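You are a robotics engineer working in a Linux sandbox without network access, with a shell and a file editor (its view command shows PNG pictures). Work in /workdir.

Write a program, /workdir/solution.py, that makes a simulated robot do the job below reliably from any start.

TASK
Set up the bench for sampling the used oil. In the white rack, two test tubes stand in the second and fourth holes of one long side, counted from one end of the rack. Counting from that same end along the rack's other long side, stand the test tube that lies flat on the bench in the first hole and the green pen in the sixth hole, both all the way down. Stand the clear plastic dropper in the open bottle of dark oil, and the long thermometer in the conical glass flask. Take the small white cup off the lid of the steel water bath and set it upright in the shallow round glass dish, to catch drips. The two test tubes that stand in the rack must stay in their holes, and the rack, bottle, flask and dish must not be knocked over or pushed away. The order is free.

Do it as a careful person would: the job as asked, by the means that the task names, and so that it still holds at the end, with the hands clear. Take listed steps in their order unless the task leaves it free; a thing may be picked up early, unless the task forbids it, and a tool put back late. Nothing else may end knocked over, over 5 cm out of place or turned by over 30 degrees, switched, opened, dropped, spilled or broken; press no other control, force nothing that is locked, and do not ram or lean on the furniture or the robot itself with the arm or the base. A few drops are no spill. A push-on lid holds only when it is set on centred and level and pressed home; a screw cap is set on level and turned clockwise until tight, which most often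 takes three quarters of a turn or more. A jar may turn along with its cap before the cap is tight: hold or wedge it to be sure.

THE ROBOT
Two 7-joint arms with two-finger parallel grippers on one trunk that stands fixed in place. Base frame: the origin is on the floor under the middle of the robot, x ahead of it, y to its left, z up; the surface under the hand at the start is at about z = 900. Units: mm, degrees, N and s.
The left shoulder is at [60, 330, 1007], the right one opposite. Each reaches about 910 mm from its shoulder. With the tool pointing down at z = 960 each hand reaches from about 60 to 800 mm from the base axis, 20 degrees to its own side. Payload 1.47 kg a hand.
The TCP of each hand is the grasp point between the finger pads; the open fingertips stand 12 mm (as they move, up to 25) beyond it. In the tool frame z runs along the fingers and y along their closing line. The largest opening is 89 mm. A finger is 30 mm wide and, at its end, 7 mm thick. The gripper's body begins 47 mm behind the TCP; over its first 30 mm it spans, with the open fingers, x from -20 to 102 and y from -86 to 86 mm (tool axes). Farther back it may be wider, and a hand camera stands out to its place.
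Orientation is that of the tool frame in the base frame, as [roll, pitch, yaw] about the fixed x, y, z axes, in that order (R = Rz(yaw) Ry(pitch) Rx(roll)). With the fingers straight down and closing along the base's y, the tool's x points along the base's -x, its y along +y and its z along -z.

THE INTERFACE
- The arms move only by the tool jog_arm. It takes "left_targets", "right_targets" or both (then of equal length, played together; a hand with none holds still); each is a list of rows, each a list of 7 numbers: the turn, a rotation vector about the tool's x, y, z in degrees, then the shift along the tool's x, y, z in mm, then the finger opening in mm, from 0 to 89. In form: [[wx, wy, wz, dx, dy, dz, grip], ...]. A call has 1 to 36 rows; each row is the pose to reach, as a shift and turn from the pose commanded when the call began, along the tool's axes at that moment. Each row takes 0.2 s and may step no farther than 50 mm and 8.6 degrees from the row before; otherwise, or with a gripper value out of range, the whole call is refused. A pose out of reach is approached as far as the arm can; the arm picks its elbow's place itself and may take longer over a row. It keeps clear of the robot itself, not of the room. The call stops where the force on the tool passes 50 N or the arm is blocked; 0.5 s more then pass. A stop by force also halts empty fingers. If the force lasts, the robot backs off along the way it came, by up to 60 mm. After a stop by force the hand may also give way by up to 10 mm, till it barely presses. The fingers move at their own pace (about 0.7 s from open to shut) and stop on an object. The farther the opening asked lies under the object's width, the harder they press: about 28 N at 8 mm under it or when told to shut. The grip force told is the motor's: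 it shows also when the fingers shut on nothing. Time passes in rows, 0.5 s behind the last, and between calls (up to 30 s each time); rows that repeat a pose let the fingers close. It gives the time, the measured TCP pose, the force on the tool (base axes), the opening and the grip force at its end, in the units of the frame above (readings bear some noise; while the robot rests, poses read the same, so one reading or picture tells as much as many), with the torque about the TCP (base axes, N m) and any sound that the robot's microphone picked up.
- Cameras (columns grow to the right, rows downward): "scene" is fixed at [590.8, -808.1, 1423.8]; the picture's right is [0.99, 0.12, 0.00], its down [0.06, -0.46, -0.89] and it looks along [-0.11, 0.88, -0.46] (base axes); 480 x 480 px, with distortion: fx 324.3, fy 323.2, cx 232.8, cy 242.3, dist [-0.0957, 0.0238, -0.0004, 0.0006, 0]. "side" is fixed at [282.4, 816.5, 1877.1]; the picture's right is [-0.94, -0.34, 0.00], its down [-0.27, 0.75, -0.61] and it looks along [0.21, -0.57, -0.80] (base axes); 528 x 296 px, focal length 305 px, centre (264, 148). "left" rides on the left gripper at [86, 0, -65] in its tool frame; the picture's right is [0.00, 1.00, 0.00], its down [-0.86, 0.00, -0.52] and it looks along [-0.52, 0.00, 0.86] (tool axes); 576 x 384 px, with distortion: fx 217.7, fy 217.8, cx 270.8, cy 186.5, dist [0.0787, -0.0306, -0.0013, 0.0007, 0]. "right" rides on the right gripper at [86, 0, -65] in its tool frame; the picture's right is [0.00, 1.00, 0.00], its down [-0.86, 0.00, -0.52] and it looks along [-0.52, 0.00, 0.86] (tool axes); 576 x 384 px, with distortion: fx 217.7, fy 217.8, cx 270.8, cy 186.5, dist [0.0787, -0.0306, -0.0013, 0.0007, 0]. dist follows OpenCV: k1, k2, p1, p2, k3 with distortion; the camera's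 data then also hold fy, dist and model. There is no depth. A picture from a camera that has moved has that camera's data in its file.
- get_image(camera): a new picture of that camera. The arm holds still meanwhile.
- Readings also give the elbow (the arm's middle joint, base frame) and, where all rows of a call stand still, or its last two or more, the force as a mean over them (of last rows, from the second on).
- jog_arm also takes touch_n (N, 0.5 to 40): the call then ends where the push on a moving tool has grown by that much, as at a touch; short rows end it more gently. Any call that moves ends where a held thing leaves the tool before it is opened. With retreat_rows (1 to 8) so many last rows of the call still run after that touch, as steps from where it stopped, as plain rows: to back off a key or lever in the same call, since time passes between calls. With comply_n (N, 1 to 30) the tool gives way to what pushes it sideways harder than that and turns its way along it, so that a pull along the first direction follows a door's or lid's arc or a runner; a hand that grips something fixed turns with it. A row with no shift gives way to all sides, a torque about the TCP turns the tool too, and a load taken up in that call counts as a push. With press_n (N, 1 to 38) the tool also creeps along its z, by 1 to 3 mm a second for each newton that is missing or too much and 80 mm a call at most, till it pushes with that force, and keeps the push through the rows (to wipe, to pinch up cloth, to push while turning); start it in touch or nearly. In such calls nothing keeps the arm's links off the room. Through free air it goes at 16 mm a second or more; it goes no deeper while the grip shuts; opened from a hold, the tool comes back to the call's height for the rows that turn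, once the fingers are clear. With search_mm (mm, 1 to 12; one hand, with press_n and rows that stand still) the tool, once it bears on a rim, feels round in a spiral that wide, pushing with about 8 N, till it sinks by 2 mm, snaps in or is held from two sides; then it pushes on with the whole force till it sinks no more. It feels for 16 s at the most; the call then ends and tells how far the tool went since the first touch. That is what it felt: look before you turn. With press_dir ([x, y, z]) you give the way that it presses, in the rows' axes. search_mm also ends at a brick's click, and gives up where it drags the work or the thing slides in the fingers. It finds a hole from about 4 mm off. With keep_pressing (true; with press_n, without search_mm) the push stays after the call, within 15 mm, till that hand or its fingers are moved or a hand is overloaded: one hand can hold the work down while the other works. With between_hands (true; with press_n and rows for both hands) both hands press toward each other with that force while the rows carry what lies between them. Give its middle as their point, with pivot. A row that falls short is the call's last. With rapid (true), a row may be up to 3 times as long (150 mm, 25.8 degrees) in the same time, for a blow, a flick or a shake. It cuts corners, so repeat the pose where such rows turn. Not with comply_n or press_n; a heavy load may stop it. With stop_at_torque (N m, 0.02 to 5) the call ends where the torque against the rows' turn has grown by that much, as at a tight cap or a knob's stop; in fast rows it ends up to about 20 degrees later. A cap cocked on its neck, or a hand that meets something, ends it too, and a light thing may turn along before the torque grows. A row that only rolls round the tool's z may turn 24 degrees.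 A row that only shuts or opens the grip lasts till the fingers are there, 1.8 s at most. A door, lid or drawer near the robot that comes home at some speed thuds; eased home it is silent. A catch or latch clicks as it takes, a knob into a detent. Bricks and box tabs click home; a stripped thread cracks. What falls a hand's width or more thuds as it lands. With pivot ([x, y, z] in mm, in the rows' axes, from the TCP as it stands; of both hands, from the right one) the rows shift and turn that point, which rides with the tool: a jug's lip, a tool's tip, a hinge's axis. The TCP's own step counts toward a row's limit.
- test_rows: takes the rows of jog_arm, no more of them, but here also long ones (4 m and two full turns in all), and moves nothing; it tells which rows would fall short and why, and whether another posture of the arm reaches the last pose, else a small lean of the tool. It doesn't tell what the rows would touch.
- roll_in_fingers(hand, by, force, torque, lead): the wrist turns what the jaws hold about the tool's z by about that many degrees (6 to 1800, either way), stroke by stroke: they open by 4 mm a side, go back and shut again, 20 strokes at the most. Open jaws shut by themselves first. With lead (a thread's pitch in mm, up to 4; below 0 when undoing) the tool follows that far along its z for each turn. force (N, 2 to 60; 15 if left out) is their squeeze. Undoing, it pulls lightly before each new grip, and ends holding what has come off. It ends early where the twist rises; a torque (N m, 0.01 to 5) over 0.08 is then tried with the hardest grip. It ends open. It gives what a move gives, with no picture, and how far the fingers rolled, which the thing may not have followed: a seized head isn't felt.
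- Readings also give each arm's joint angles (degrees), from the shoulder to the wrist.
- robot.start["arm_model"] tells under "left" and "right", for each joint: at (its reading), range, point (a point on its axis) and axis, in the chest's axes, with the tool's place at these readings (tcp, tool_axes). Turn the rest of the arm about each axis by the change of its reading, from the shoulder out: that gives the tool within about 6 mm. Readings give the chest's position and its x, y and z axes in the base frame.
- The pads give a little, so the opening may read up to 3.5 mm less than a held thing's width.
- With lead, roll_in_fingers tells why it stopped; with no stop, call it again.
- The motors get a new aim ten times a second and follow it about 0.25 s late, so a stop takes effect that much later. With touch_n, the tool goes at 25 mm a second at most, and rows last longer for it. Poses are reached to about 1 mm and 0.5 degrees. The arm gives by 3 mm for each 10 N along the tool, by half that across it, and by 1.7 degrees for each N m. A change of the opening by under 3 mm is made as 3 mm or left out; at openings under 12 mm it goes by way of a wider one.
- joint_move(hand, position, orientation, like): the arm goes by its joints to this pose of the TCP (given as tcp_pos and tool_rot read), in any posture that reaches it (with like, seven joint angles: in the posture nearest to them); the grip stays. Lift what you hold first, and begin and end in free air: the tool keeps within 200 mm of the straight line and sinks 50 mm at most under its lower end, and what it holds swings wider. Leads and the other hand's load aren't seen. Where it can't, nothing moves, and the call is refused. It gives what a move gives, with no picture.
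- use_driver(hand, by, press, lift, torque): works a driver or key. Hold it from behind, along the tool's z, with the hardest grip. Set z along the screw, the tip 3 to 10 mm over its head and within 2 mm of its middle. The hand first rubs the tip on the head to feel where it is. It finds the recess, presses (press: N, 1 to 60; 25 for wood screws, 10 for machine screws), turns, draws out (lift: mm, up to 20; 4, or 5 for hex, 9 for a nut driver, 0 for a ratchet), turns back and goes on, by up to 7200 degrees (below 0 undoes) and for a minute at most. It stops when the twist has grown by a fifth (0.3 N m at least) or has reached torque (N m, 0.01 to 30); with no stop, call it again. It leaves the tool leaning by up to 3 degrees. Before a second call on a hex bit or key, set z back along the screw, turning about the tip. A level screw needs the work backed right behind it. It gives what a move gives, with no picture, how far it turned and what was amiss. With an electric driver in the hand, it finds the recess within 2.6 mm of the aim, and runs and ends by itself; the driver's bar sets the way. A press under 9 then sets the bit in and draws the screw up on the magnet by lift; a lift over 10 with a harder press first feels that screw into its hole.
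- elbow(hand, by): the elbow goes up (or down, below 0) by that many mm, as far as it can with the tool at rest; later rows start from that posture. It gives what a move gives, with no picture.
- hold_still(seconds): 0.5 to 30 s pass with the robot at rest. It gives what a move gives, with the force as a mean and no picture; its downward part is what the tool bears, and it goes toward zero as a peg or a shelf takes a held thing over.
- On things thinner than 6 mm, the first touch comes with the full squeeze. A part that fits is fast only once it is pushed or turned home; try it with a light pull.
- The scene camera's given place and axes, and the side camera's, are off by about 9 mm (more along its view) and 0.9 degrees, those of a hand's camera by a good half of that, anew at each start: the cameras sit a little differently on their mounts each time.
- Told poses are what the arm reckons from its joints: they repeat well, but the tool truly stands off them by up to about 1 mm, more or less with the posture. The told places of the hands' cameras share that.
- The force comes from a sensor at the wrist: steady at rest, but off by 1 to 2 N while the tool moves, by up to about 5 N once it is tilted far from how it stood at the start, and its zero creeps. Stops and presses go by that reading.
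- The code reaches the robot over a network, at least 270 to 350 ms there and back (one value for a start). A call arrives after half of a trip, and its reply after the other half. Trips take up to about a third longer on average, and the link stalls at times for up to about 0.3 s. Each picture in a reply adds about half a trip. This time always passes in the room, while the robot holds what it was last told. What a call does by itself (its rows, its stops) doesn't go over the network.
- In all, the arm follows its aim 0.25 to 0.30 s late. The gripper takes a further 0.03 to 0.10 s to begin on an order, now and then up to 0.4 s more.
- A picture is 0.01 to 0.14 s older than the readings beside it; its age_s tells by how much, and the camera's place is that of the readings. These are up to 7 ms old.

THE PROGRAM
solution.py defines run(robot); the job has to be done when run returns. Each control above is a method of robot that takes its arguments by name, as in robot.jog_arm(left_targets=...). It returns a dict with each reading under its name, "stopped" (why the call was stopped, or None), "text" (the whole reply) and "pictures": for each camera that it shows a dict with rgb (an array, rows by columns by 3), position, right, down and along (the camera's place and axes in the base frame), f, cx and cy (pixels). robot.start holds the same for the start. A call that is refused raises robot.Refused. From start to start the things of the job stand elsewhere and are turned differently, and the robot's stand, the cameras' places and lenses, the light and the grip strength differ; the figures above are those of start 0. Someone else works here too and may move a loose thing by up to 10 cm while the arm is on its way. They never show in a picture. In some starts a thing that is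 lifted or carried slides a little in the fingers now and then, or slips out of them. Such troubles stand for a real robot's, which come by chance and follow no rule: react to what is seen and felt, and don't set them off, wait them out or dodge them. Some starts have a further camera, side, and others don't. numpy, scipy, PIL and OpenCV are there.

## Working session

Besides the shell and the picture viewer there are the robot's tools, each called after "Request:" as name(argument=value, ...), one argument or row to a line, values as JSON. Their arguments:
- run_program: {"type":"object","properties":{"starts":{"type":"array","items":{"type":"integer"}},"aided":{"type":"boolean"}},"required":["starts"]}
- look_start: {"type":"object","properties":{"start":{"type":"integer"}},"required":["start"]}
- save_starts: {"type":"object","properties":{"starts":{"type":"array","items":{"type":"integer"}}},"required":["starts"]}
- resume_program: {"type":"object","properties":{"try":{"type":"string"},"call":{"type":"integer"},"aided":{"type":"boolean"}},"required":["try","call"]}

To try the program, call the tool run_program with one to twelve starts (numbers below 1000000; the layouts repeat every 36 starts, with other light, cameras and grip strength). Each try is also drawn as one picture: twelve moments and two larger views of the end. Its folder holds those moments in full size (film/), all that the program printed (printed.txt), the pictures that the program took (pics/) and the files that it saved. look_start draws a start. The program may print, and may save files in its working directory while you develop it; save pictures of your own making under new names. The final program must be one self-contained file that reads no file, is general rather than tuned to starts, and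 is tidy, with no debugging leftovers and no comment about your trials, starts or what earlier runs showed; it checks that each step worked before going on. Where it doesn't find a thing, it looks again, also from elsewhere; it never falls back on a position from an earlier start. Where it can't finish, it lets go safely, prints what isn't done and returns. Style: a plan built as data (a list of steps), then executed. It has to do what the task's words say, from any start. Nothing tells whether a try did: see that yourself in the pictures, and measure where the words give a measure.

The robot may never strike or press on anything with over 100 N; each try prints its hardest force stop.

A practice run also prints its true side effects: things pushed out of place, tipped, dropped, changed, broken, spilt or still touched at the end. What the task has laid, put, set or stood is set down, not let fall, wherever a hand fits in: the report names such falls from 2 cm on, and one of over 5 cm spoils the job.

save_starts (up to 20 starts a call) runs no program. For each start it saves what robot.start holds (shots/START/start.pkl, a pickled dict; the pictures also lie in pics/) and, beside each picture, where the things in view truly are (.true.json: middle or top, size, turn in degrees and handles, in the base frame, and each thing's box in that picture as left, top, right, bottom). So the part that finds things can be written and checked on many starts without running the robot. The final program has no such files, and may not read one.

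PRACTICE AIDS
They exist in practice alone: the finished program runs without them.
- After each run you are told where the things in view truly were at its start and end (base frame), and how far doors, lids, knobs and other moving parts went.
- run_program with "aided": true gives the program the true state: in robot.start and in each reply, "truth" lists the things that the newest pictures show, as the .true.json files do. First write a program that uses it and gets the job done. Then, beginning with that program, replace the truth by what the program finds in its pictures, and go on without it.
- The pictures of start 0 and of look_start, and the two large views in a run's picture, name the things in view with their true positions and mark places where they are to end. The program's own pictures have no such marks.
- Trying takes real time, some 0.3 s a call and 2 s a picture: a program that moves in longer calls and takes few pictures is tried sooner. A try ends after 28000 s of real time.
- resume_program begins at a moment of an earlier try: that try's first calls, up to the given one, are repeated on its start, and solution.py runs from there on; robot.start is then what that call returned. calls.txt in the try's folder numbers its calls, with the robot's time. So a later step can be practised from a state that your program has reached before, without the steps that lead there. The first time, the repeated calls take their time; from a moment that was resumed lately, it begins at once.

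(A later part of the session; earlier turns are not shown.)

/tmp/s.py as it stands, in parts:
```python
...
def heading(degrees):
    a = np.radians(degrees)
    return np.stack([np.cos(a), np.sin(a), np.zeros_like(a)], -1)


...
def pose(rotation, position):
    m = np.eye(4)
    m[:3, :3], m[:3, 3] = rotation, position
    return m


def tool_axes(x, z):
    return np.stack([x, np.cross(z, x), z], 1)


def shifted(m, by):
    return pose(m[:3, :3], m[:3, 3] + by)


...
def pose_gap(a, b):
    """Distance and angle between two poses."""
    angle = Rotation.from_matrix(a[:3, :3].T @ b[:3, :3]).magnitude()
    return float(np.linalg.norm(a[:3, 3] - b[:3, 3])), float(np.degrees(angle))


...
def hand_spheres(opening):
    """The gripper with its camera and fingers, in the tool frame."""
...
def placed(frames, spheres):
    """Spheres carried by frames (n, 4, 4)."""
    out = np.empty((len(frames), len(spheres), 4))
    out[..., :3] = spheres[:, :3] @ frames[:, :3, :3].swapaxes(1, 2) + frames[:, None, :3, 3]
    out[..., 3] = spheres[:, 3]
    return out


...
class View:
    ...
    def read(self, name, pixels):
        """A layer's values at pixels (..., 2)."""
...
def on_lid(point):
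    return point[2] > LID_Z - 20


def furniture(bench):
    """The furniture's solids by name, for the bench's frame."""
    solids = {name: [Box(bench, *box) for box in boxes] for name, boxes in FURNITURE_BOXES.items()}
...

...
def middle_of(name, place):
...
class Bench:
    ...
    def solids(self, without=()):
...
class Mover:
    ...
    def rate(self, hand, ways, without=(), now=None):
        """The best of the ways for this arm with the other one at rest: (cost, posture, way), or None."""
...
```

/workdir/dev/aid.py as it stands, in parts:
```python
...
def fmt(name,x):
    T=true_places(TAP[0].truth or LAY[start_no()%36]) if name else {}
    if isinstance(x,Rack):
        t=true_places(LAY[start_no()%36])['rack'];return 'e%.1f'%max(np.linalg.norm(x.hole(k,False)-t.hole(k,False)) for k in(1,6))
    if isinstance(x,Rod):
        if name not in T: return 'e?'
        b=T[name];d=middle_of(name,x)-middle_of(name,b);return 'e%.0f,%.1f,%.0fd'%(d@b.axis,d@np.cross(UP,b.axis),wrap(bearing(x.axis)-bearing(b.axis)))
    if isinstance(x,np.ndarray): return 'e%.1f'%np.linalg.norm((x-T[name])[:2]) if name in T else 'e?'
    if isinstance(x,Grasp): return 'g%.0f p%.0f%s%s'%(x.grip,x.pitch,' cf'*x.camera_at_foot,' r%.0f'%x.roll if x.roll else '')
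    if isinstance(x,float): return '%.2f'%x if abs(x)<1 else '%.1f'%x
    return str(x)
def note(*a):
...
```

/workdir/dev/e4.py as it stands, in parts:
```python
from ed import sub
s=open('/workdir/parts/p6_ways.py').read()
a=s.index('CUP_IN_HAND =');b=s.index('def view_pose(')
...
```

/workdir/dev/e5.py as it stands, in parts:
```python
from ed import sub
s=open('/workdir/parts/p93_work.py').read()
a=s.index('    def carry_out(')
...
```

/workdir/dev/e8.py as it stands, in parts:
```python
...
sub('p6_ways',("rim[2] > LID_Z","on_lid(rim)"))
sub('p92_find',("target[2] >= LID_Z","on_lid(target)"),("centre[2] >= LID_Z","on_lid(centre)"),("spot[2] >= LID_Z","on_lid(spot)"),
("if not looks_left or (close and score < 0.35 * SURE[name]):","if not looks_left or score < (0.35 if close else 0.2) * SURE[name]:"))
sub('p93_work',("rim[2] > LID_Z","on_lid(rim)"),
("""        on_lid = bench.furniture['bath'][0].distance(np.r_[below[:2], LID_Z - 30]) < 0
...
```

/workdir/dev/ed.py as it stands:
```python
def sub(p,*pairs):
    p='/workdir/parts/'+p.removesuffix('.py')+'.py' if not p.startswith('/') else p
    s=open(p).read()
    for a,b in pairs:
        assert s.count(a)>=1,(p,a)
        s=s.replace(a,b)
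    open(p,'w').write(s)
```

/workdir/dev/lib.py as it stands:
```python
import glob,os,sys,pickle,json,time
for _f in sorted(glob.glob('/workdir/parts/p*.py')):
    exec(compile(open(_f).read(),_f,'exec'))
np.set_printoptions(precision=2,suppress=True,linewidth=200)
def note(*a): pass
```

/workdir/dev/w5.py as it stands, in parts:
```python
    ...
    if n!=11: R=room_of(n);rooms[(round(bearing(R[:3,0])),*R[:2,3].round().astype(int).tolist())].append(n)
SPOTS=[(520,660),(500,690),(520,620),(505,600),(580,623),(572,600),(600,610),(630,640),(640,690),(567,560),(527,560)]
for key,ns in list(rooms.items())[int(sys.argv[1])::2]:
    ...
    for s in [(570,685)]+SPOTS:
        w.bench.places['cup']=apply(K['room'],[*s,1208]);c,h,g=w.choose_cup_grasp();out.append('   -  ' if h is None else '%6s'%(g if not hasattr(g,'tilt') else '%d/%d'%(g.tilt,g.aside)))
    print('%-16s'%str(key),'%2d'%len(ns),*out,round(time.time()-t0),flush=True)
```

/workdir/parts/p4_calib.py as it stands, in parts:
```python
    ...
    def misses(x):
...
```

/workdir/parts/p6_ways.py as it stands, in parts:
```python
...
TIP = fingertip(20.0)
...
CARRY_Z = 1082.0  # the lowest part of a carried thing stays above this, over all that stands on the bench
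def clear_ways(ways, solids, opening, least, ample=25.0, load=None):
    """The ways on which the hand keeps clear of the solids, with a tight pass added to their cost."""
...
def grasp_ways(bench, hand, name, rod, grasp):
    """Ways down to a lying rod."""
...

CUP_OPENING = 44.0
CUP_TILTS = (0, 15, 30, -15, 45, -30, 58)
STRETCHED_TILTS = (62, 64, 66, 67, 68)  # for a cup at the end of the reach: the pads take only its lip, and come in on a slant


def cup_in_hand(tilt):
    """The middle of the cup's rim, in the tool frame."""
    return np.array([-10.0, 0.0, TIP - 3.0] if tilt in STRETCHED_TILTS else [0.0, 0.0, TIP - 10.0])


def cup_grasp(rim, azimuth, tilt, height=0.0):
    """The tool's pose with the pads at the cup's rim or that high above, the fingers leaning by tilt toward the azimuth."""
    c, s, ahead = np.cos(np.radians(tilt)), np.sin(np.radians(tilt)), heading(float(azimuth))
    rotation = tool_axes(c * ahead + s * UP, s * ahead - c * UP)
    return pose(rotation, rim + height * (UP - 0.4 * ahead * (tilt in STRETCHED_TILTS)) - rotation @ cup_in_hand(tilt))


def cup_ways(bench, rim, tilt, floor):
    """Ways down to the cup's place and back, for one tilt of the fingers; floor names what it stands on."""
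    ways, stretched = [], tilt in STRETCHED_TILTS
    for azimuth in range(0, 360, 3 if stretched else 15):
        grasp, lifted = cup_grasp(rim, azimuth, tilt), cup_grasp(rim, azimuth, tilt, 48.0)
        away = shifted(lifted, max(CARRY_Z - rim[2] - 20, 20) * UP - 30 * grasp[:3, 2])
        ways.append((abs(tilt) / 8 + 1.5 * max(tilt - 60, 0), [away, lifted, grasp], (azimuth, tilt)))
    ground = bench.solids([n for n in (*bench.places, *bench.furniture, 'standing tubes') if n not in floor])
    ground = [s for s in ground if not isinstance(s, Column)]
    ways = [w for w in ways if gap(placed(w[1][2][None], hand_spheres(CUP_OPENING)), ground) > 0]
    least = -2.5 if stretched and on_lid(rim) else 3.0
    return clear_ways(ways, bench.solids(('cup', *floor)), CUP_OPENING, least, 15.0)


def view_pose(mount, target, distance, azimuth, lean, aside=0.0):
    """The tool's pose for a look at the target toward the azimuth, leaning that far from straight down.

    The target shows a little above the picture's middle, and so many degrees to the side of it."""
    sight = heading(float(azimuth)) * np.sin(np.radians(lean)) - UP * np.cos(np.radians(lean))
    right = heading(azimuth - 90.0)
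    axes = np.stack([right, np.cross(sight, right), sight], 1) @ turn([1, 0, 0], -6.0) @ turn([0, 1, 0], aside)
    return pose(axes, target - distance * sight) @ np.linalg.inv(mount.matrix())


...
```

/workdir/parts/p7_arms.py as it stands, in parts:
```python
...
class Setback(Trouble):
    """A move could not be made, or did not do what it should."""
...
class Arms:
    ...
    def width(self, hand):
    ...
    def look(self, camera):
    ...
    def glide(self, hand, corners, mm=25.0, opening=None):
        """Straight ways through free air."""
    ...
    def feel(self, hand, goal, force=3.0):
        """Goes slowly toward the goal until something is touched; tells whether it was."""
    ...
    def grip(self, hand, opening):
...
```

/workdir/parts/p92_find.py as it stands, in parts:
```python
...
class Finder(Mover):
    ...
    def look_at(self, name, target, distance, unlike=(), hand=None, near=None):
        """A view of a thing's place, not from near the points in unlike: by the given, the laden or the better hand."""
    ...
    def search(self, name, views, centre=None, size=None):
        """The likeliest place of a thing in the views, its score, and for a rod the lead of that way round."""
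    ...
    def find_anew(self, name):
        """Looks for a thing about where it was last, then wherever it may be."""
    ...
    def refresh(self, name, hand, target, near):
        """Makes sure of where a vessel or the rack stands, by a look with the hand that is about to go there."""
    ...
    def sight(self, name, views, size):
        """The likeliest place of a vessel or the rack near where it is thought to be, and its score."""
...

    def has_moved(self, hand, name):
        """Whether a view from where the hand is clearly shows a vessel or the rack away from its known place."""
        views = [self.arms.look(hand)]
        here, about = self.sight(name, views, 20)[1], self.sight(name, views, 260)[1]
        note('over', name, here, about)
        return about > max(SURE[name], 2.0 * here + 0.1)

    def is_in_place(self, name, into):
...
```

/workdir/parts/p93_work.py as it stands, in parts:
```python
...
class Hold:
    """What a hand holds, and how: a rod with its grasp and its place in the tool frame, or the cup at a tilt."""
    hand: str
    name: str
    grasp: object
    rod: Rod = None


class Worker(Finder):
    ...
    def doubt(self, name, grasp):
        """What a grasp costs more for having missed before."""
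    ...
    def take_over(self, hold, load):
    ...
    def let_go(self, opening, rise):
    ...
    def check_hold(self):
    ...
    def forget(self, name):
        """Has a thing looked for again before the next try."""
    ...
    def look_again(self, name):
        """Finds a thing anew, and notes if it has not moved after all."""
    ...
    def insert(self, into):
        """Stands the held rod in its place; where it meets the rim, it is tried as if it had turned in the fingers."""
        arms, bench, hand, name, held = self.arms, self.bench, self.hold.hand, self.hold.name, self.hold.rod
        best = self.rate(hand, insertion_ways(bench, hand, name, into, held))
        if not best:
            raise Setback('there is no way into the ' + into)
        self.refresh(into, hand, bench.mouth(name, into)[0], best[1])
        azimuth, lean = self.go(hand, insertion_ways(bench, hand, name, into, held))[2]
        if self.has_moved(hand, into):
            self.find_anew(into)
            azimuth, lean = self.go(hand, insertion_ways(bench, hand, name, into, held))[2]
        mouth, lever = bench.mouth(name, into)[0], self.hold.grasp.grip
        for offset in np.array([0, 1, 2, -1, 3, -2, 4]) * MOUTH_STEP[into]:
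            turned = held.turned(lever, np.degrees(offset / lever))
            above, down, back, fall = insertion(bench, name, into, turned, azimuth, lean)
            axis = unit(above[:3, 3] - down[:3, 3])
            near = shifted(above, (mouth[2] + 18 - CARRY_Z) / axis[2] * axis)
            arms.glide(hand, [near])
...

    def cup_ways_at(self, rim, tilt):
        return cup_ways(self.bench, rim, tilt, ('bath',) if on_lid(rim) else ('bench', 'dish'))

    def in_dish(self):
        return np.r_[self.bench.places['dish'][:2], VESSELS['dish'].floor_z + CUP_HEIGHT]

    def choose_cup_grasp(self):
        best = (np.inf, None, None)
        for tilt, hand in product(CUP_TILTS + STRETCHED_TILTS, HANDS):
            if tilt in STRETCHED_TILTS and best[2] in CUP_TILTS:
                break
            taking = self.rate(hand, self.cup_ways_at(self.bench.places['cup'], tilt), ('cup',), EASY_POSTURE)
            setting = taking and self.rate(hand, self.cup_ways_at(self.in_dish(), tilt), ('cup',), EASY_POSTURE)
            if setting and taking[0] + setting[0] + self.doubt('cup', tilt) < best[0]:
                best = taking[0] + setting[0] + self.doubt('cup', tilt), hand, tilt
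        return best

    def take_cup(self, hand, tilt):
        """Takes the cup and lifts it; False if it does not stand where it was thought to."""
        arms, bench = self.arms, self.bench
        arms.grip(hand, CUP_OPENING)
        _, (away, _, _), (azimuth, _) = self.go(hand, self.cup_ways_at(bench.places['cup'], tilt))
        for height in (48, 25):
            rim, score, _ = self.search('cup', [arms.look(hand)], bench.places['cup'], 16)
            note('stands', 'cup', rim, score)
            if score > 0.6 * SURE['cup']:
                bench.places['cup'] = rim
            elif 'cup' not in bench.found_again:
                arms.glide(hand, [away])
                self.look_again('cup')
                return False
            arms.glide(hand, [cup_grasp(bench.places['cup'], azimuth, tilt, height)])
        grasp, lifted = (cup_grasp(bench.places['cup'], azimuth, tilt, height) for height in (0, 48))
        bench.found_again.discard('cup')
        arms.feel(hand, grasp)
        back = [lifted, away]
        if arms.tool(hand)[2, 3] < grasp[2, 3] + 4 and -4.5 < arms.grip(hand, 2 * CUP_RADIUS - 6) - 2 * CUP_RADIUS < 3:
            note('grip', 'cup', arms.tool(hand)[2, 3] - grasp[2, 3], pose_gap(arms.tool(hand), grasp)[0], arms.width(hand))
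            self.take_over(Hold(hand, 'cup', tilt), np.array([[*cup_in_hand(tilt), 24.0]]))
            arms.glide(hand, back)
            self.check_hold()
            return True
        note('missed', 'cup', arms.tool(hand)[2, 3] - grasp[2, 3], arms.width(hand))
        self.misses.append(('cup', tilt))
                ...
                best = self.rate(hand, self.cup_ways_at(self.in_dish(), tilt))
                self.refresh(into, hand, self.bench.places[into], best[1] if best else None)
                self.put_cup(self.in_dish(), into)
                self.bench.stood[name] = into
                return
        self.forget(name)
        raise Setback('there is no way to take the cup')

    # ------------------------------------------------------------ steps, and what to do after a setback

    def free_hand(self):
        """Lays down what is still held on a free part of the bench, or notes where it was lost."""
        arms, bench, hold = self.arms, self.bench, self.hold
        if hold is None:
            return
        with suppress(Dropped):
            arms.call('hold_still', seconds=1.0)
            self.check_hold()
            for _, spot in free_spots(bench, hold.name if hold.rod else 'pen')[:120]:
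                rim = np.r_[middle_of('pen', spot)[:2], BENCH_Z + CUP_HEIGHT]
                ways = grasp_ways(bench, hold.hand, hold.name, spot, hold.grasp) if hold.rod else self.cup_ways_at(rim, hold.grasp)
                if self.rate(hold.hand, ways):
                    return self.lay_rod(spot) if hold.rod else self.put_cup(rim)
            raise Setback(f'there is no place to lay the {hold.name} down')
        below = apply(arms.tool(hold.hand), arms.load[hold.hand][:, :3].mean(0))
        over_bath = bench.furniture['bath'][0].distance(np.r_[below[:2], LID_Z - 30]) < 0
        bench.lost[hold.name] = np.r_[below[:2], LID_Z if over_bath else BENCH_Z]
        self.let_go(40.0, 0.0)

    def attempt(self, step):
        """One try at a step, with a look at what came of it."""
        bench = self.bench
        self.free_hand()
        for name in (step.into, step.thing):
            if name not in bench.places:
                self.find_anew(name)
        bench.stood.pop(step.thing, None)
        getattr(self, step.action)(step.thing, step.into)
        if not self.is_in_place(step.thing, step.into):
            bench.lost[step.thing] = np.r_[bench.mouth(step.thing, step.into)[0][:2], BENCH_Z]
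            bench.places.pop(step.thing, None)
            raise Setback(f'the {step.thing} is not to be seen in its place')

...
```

```bash
cd /workdir/dev; python - <<'EOF'
from ed import *
s=open('/workdir/parts/p6_ways.py').read()
a=s.index('CUP_OPENING = 44.0');b=s.index('def view_pose(')
s=s[:a]+'''CUP_OPENING = 44.0


@dataclass(frozen=True)
class CupGrasp:
    """How the cup is taken: how far the fingers lean, and whether just the pads' lower corners take its lip."""
    tilt: float
    by_corner: bool = False

    def held(self):
        """The middle of the cup's rim, in the tool frame."""
        return np.array([-10.0, 0.0, TIP - 3.0] if self.by_corner else [0.0, 0.0, TIP - 10.0])

    def tool(self, rim, azimuth, height=0.0):
        """The pose with the pads at the cup's rim or that high above it, the fingers leaning toward the azimuth."""
        c, s, ahead = np.cos(np.radians(self.tilt)), np.sin(np.radians(self.tilt)), heading(float(azimuth))
        rotation = tool_axes(c * ahead + s * UP, s * ahead - c * UP)
        return pose(rotation, rim + height * (UP - 0.4 * ahead * self.by_corner) - rotation @ self.held())


# The grasps by the corners serve where no other does: behind the lid's handle, or at the end of the reach.
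CUP_GRASPS = ([CupGrasp(tilt) for tilt in (0, 15, 30, -15, 45, -30, 58)],
              [CupGrasp(tilt, True) for tilt in (20, 30, 38, 45, 52, 58, 62, 64, 66, 67, 68)])


def cup_ways(bench, rim, grasp):
    """Ways down to the cup's place."""
    ways, floor = [], ('bath',) if on_lid(rim) else ('bench', 'dish')
    for azimuth in range(0, 360, 3 if grasp.by_corner else 15):
        down, lifted = grasp.tool(rim, azimuth), grasp.tool(rim, azimuth, 48.0)
        away = shifted(lifted, max(CARRY_Z - rim[2] - 20, 20) * UP - 30 * down[:3, 2])
        ways.append((abs(grasp.tilt) / 8 + 1.5 * max(grasp.tilt - 60, 0), [away, lifted, down], azimuth))
    ground = bench.furniture[floor[0]]
    ways = [way for way in ways if gap(placed(way[1][2][None], hand_spheres(CUP_OPENING)), ground) > 0]
    least = -2.5 if grasp.tilt > 60 and on_lid(rim) else 1.5 if grasp.by_corner else 3.0
    return clear_ways(ways, bench.solids(('cup', *floor)), CUP_OPENING, least, 15.0)


'''+s[b:]
open('/workdir/parts/p6_ways.py','w').write(s)
s=open('/workdir/parts/p93_work.py').read()
a=s.index('    def cup_ways_at(');b=s.index('    # ------------------------------------------------------------ steps')
s=s[:a]+'''    def in_dish(self):
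        return np.r_[self.bench.places['dish'][:2], VESSELS['dish'].floor_z + CUP_HEIGHT]

    def choose_cup_grasp(self):
        """The hand and grasp that best serve both to take the cup and to set it in the dish."""
        bench, best = self.bench, (np.inf, None, None)
        for grasps in CUP_GRASPS:
            for grasp, hand in product(grasps, HANDS):
                taking = self.rate(hand, cup_ways(bench, bench.places['cup'], grasp), ('cup',), EASY_POSTURE)
                setting = taking and self.rate(hand, cup_ways(bench, self.in_dish(), grasp), ('cup',), EASY_POSTURE)
                if setting and taking[0] + setting[0] + self.doubt('cup', grasp) < best[0]:
                    best = taking[0] + setting[0] + self.doubt('cup', grasp), hand, grasp
            if best[1] and not self.doubt('cup', best[2]):
                break
        return best

    def take_cup(self, hand, grasp):
        """Takes the cup and lifts it; False if it does not stand where it was thought to."""
        arms, bench = self.arms, self.bench
        arms.grip(hand, CUP_OPENING)
        _, (away, _, _), azimuth = self.go(hand, cup_ways(bench, bench.places['cup'], grasp))
        for height in (48, 25):
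            rim, score, _ = self.search('cup', [arms.look(hand)], bench.places['cup'], 16)
            note('stands', 'cup', rim, score)
            if score > 0.6 * SURE['cup']:
                bench.places['cup'] = rim
            elif 'cup' not in bench.found_again:
                arms.glide(hand, [away])
                self.look_again('cup')
                return False
            arms.glide(hand, [grasp.tool(bench.places['cup'], azimuth, height)])
        down, lifted = (grasp.tool(bench.places['cup'], azimuth, height) for height in (0, 48))
        bench.found_again.discard('cup')
        arms.feel(hand, down)
        landed = arms.tool(hand)[2, 3] < down[2, 3] + 4
        if landed and -4.5 < arms.grip(hand, 2 * CUP_RADIUS - 6) - 2 * CUP_RADIUS < 3:
            note('grip', 'cup', arms.tool(hand)[2, 3] - down[2, 3], pose_gap(arms.tool(hand), down)[0], arms.width(hand))
            self.take_over(Hold(hand, 'cup', grasp), np.array([[*grasp.held(), 24.0]]))
            arms.glide(hand, [lifted, away])
            self.check_hold()
            return True
        note('missed', 'cup', arms.tool(hand)[2, 3] - down[2, 3], arms.width(hand))
        self.misses.append(('cup', grasp))
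        arms.grip(hand, CUP_OPENING)
        arms.glide(hand, [lifted, away])
        self.find_anew('cup')
        return False

    def put_cup(self, rim, into=None):
        arms, hand, grasp = self.arms, self.hold.hand, self.hold.grasp
        _, (away, lifted, down), azimuth = self.go(hand, cup_ways(self.bench, rim, grasp))
        if into and self.has_moved(arms.look(hand), into):
            self.forget(into)
            raise Setback(f'the {into} has been moved')
        arms.glide(hand, [lifted, grasp.tool(rim, azimuth, 18)])
        arms.feel(hand, grasp.tool(rim, azimuth, -6), 2.5)
        self.check_hold()
        note('left to go', 'cup', arms.tool(hand)[2, 3] - down[2, 3])
        if arms.tool(hand)[2, 3] > down[2, 3] + 8:
            arms.glide(hand, [lifted, away])
            raise Setback('the cup came down on something')
        self.let_go(CUP_OPENING, 0.5)
        self.bench.places['cup'] = rim
        arms.glide(hand, [lifted, away])

    def set_upright(self, name, into):
        for _ in range(4):
            _, hand, grasp = self.choose_cup_grasp()
            note('cup', hand, grasp)
            if hand is None:
                break
            if self.take_cup(hand, grasp):
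                best = self.rate(hand, cup_ways(self.bench, self.in_dish(), grasp))
                self.refresh(into, hand, self.bench.places[into], best[1] if best else None)
                self.put_cup(self.in_dish(), into)
                self.bench.stood[name] = into
                return
        self.forget(name)
        raise Setback('there is no way to take the cup')

'''+s[b:]
open('/workdir/parts/p93_work.py','w').write(s)
sub('p93_work',("or the cup at a tilt.","or the cup with its grasp."),
("""                ways = grasp_ways(bench, hold.hand, hold.name, spot, hold.grasp) if hold.rod else self.cup_ways_at(rim, hold.grasp)
""","""                ways = (grasp_ways(bench, hold.hand, hold.name, spot, hold.grasp) if hold.rod
                        else cup_ways(bench, rim, hold.grasp))
"""),("if self.has_moved(hand, into):\n            self.find_anew","if self.has_moved(arms.look(hand), into):\n            self.find_anew"),
("""        bench.stood.pop(step.thing, None)
""","""        self.check_neighbours(step.thing, step.into)
        bench.stood.pop(step.thing, None)
"""))
sub('p92_find',('''    def has_moved(self, hand, name):
        """Whether a view from where the hand is clearly shows a vessel or the rack away from its known place."""
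        views = [self.arms.look(hand)]
        here, about = self.sight(name, views, 20)[1], self.sight(name, views, 260)[1]
        note('over', name, here, about)
        return about > max(SURE[name], 2.0 * here + 0.1)
''','''    def has_moved(self, view, name):
        """Whether the view clearly shows a vessel or the rack away from its known place."""
        here, about = self.sight(name, [view], 20)[1], self.sight(name, [view], 260)[1]
        note('over', name, here, about)
        return about > max(SURE[name], 2.0 * here + 0.1)

    def check_neighbours(self, *names):
        """Makes sure that the tall vessels beside these things still stand where they did."""
        places = self.bench.places
        for vessel in ('bottle', 'flask'):
            if vessel in places and vessel not in names and any(
                    np.linalg.norm((middle_of(name, places[name]) - places[vessel])[:2]) < 280 for name in names):
                with suppress(Setback, Missing):
                    if self.has_moved(self.look_at(vessel, places[vessel], 250.0), vessel):
                        self.find_anew(vessel)
'''))
sub('/workdir/dev/aid.py',("    if isinstance(x,float):","    if isinstance(x,CupGrasp): return '%d%s'%(x.tilt,'c'*x.by_corner)\n    if isinstance(x,float):"))
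sub('/workdir/dev/w5.py',("(g if not hasattr(g,'tilt') else '%d/%d'%(g.tilt,g.aside))","fmt('cup',g)"),("SPOTS=[(520,660),(500,690),(520,620),(505,600),(580,623),(572,600),(600,610),(630,640),(640,690),(567,560),(527,560)]","SPOTS=[(520,620),(590,623),(580,623),(572,600),(567,560),(527,560),(640,690)]"))
EOF
export OMP_NUM_THREADS=1; (timeout 570 python w5.py 0 > o1.txt 2>&1 & timeout 570 python w5.py 1 > o2.txt 2>&1; wait); cat o1.txt o2.txt | cut -c1-150
```

```text
(0, 0, 0)         1     45     30     30    30c    30c    -      58c     45 27
(0, 50, -50)      6     45     30     30    38c    30c    -      58c     45 26
(0, 50, 0)        4     45    -30    38c    38c    30c    -      58c     45 26
(0, -1, -50)      2    -30     30     30    30c    30c    20c    58c     45 30
(45, 141, -71)    1    -30    -15    -15    -15    20c    20c    58c    -30 29
(0, 50, -100)     1     45     30     30    30c    30c    -      58c     45 29
(0, 49, -350)     1    -30     30     30    38c    30c    -      58c     45 38
(0, -1, -100)     1    -30    -30    -30    38c    -      -      58c     45 45
(0, 100, -50)     2     45     45    38c    38c    -      -      58c    45c 68
(-45, 0, -141)    1    67c    62c    62c    -      -      -      62c    -   61
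(0, 0, -50)       3    -30     45    -30    38c    30c    -      58c     45 25
(0, 0, -100)      4    -30    -30    -30    30c    20c    20c    58c     45 27
(0, 99, -50)      1     45     30    38c    38c    -      -      58c    45c 33
(0, 49, -100)     1     45     45     30    30c    30c    -      58c     45 29
(45, 70, 0)       1     45    -30    -30    30c    30c    20c    58c     45 59
(0, -100, 100)    1     45     30     30    30c    30c    20c    58c     45 50
(0, 49, 0)        1     45     30    38c    38c    30c    -      58c     45 61
(-45, -35, -105)  1    62c     58    62c    -      -      -      58c    -   49
(0, 49, -50)      1     45     30     30    38c    30c    -      58c     45 36
(0, -50, 150)     1     45     58    38c    38c    -      -      58c     45 56
```

```bash
cd /workdir && ls parts dev && wc -l parts/* && cat dev/stub.txt && cat dev/stub_drop.txt && cat dev/aid.py
```

```text
dev:
__pycache__
a.png
aid.py
b.png
b1.png
b2.png
bak
build.py
c.png
c1.py
c2.py
c3.py
c4.py
c5.py
c6.py
cal.py
cl.py
col.py
d1.py
d2.py
dr.sh
dry.py
dv.py
e1.py
e2.py
e3.py
e4.py
e5.py
e6.py
e7.py
e8.py
ed.py
ex.py
exp.py
fixlog.py
h1.py
hv.py
k0.py
layouts.pkl
lg.py
lib.py
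m0.pkl
m1.py
m2.py
m3.pkl
m3.py
mont.py
mv.py
nt.sh
o1.txt
o2.txt
o9.py
old_work.txt
r0.py
r1.py
r2.py
r3.py
r4.py
r4h.py
r5.py
r6.py
r7.py
ring.npy
s1.py
s2.py
s3.py
s4.py
s5.py
s6.py
s7.py
s8.py
sh.py
stub.txt
stub_drop.txt
sv.py
t1.py
t10.py
t11.py
t12.py
t13.py
t14.py
t15.py
t16.py
t17.py
t18.py
t2.py
t3.py
t4.py
t5.py
t6.py
t7.py
t8.py
t9.py
tab.py
tab2.py
truthy.py
u1.py
u10.py
u11.py
u12.py
u2.py
u3.py
u4.py
u5.py
u6.py
u7.py
u8.py
u9.py
vw.py
w1.py
w2.py
w3.py
w4.py
w5.py
w6.py
w7.py
w8.py
w9.py

parts:
p0_head.py
p1_kin.py
p2_space.py
p3_view.py
p4_calib.py
p5_things.py
p6_ways.py
p7_arms.py
p81_bench.py
p82_rings.py
p83_rods.py
p91_move.py
p92_find.py
p93_work.py
    13 parts/p0_head.py
   148 parts/p1_kin.py
   255 parts/p2_space.py
   236 parts/p3_view.py
   122 parts/p4_calib.py
   175 parts/p5_things.py
   246 parts/p6_ways.py
   129 parts/p7_arms.py
    71 parts/p81_bench.py
    72 parts/p82_rings.py
   188 parts/p83_rods.py
    50 parts/p91_move.py
   255 parts/p92_find.py
   388 parts/p93_work.py
  2348 total
import sys
sys.path.insert(0,'/workdir/dev')
from aid import run
import sys
sys.path.insert(0,'/workdir/dev')
import aid
from aid import run
aid.DROP.update({n:int(aid.RNG.choice([1,1,2,3,4,5])) for n in ('test tube','pen','dropper','cup','thermometer')})
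from truthy import *
import lib,traceback
class Tap:
    """records calls and pictures"""
    def __init__(s,robot):
        s.robot=robot;s.start=robot.start;s.Refused=robot.Refused;s.calls=[];s.truth=robot.start.get('truth');s.n=0;s.time=0
    def __getattr__(s,n):
        def f(**k):
            t=time.time();h=W and W[0].hold;drop=False
            if h and h.name in DROP and n in('jog_arm','joint_move') and 'touch_n' not in k:
                DROP[h.name]-=1
                if DROP[h.name]<=0:
                    del DROP[h.name];drop=True;key=h.hand+'_targets'
                    if key in k: k[key]=k[key][:int(RNG.integers(1,len(k[key])+1))]
            try:
                r=getattr(s.robot,n)(**k)
                if drop:
                    z=r[h.hand+'_tcp_pos'];wd=r[h.hand+'_gripper_width']
                    s.robot.jog_arm(**{h.hand+'_targets':[[0,0,0,0,0,0,wd+22]]*4});r=s.robot.jog_arm(**{h.hand+'_targets':[[0,0,0,0,0,0,0]]*6})
                    r['stopped']='the held thing left the tool';lib.note('LETFALL',h.name,str(z),str([(t['centre'],t.get('yaw'),t.get('tilt')) for t in r.get('truth',[]) if NAMES.get(t['name'],t['name'])==h.name and (h.name!='test tube' or abs(t['centre'][2]-979)>1)]))
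            except s.robot.Refused as e: s.calls.append((n,k,{'refused':str(e)},None,0));lib.note('refused',n,str(e)[:40]);raise
            s.truth=r.get('truth',s.truth);s.n+=1;s.time=r.get('time',s.time)
            s.calls.append((n,k,{a:b for a,b in r.items() if a not in('pictures','truth')},r.get('truth'),time.time()-t))
            if r.get('stopped') and 'as was asked' not in r['stopped']: lib.note('STOP',r['stopped'][:160])
            return r
        return f
def start_no(): return int(os.getcwd().split('start')[-1])
LOG=[];NOTES=[];TAP=[];DROP={};RNG=np.random.default_rng(start_no() if 'start' in os.getcwd() else 0)
_view=Arms.view
def view(self,camera,picture):
    v=_view(self,camera,picture);tap=TAP[0]
    LOG.append(dict(picture=picture,hand=v.hand,tool=v.tool,opening=v.opening,load=v.load,truth=tap.truth,call=tap.n,joints={h:self.joints(h) for h in HANDS},hold=bool(W) and W[0].hold and dict(name=W[0].hold.name,grasp=W[0].hold.grasp,rod=W[0].hold.rod),tag=' '.join(f.name for f in traceback.extract_stack()[-7:-2])));return v
Arms.view=view
W=[];_init=Worker.__init__
def init(s,r): _init(s,r);W.append(s)
Worker.__init__=init
def fmt(name,x):
    T=true_places(TAP[0].truth or LAY[start_no()%36]) if name else {}
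    if isinstance(x,Rack):
        t=true_places(LAY[start_no()%36])['rack'];return 'e%.1f'%max(np.linalg.norm(x.hole(k,False)-t.hole(k,False)) for k in(1,6))
    if isinstance(x,Rod):
        if name not in T: return 'e?'
        b=T[name];d=middle_of(name,x)-middle_of(name,b);return 'e%.0f,%.1f,%.0fd'%(d@b.axis,d@np.cross(UP,b.axis),wrap(bearing(x.axis)-bearing(b.axis)))
    if isinstance(x,np.ndarray): return 'e%.1f'%np.linalg.norm((x-T[name])[:2]) if name in T else 'e?'
    if isinstance(x,Grasp): return 'g%.0f p%.0f%s%s'%(x.grip,x.pitch,' cf'*x.camera_at_foot,' r%.0f'%x.roll if x.roll else '')
    if isinstance(x,CupGrasp): return '%d%s'%(x.tilt,'c'*x.by_corner)
    if isinstance(x,float): return '%.2f'%x if abs(x)<1 else '%.1f'%x
    return str(x)
def note(*a):
    name=next((x for x in a if isinstance(x,str) and x in SURE),None)
    NOTES.append('%d v%d t%.0f '%(TAP[0].n,len(LOG)-1,TAP[0].time)+' '.join(fmt(name,x) for x in a))
    open('notes.txt','w').write('\n'.join(NOTES)+'\n')
    if a[0] in('SETBACK','missed','LETFALL') and 'left the tool' not in NOTES[-1] or a[0]=='STOP' and 'left the tool' not in NOTES[-1]: print(NOTES[-1][:130])
lib.note=note
def run(robot):
    tap=Tap(robot);TAP[:]=[tap];W.clear();LOG.clear();NOTES.clear();t0=time.time()
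    try: lib.run(tap)
    finally:
        pickle.dump(LOG,open('views.pkl','wb'));pickle.dump(tap.calls,open('calls.pkl','wb'))
        if W: pickle.dump({h:W[0].arms.mounts[h].change for h in HANDS},open('mounts.pkl','wb'))
        print('real',round(time.time()-t0),'in calls',round(sum(c[4] for c in tap.calls)))
```

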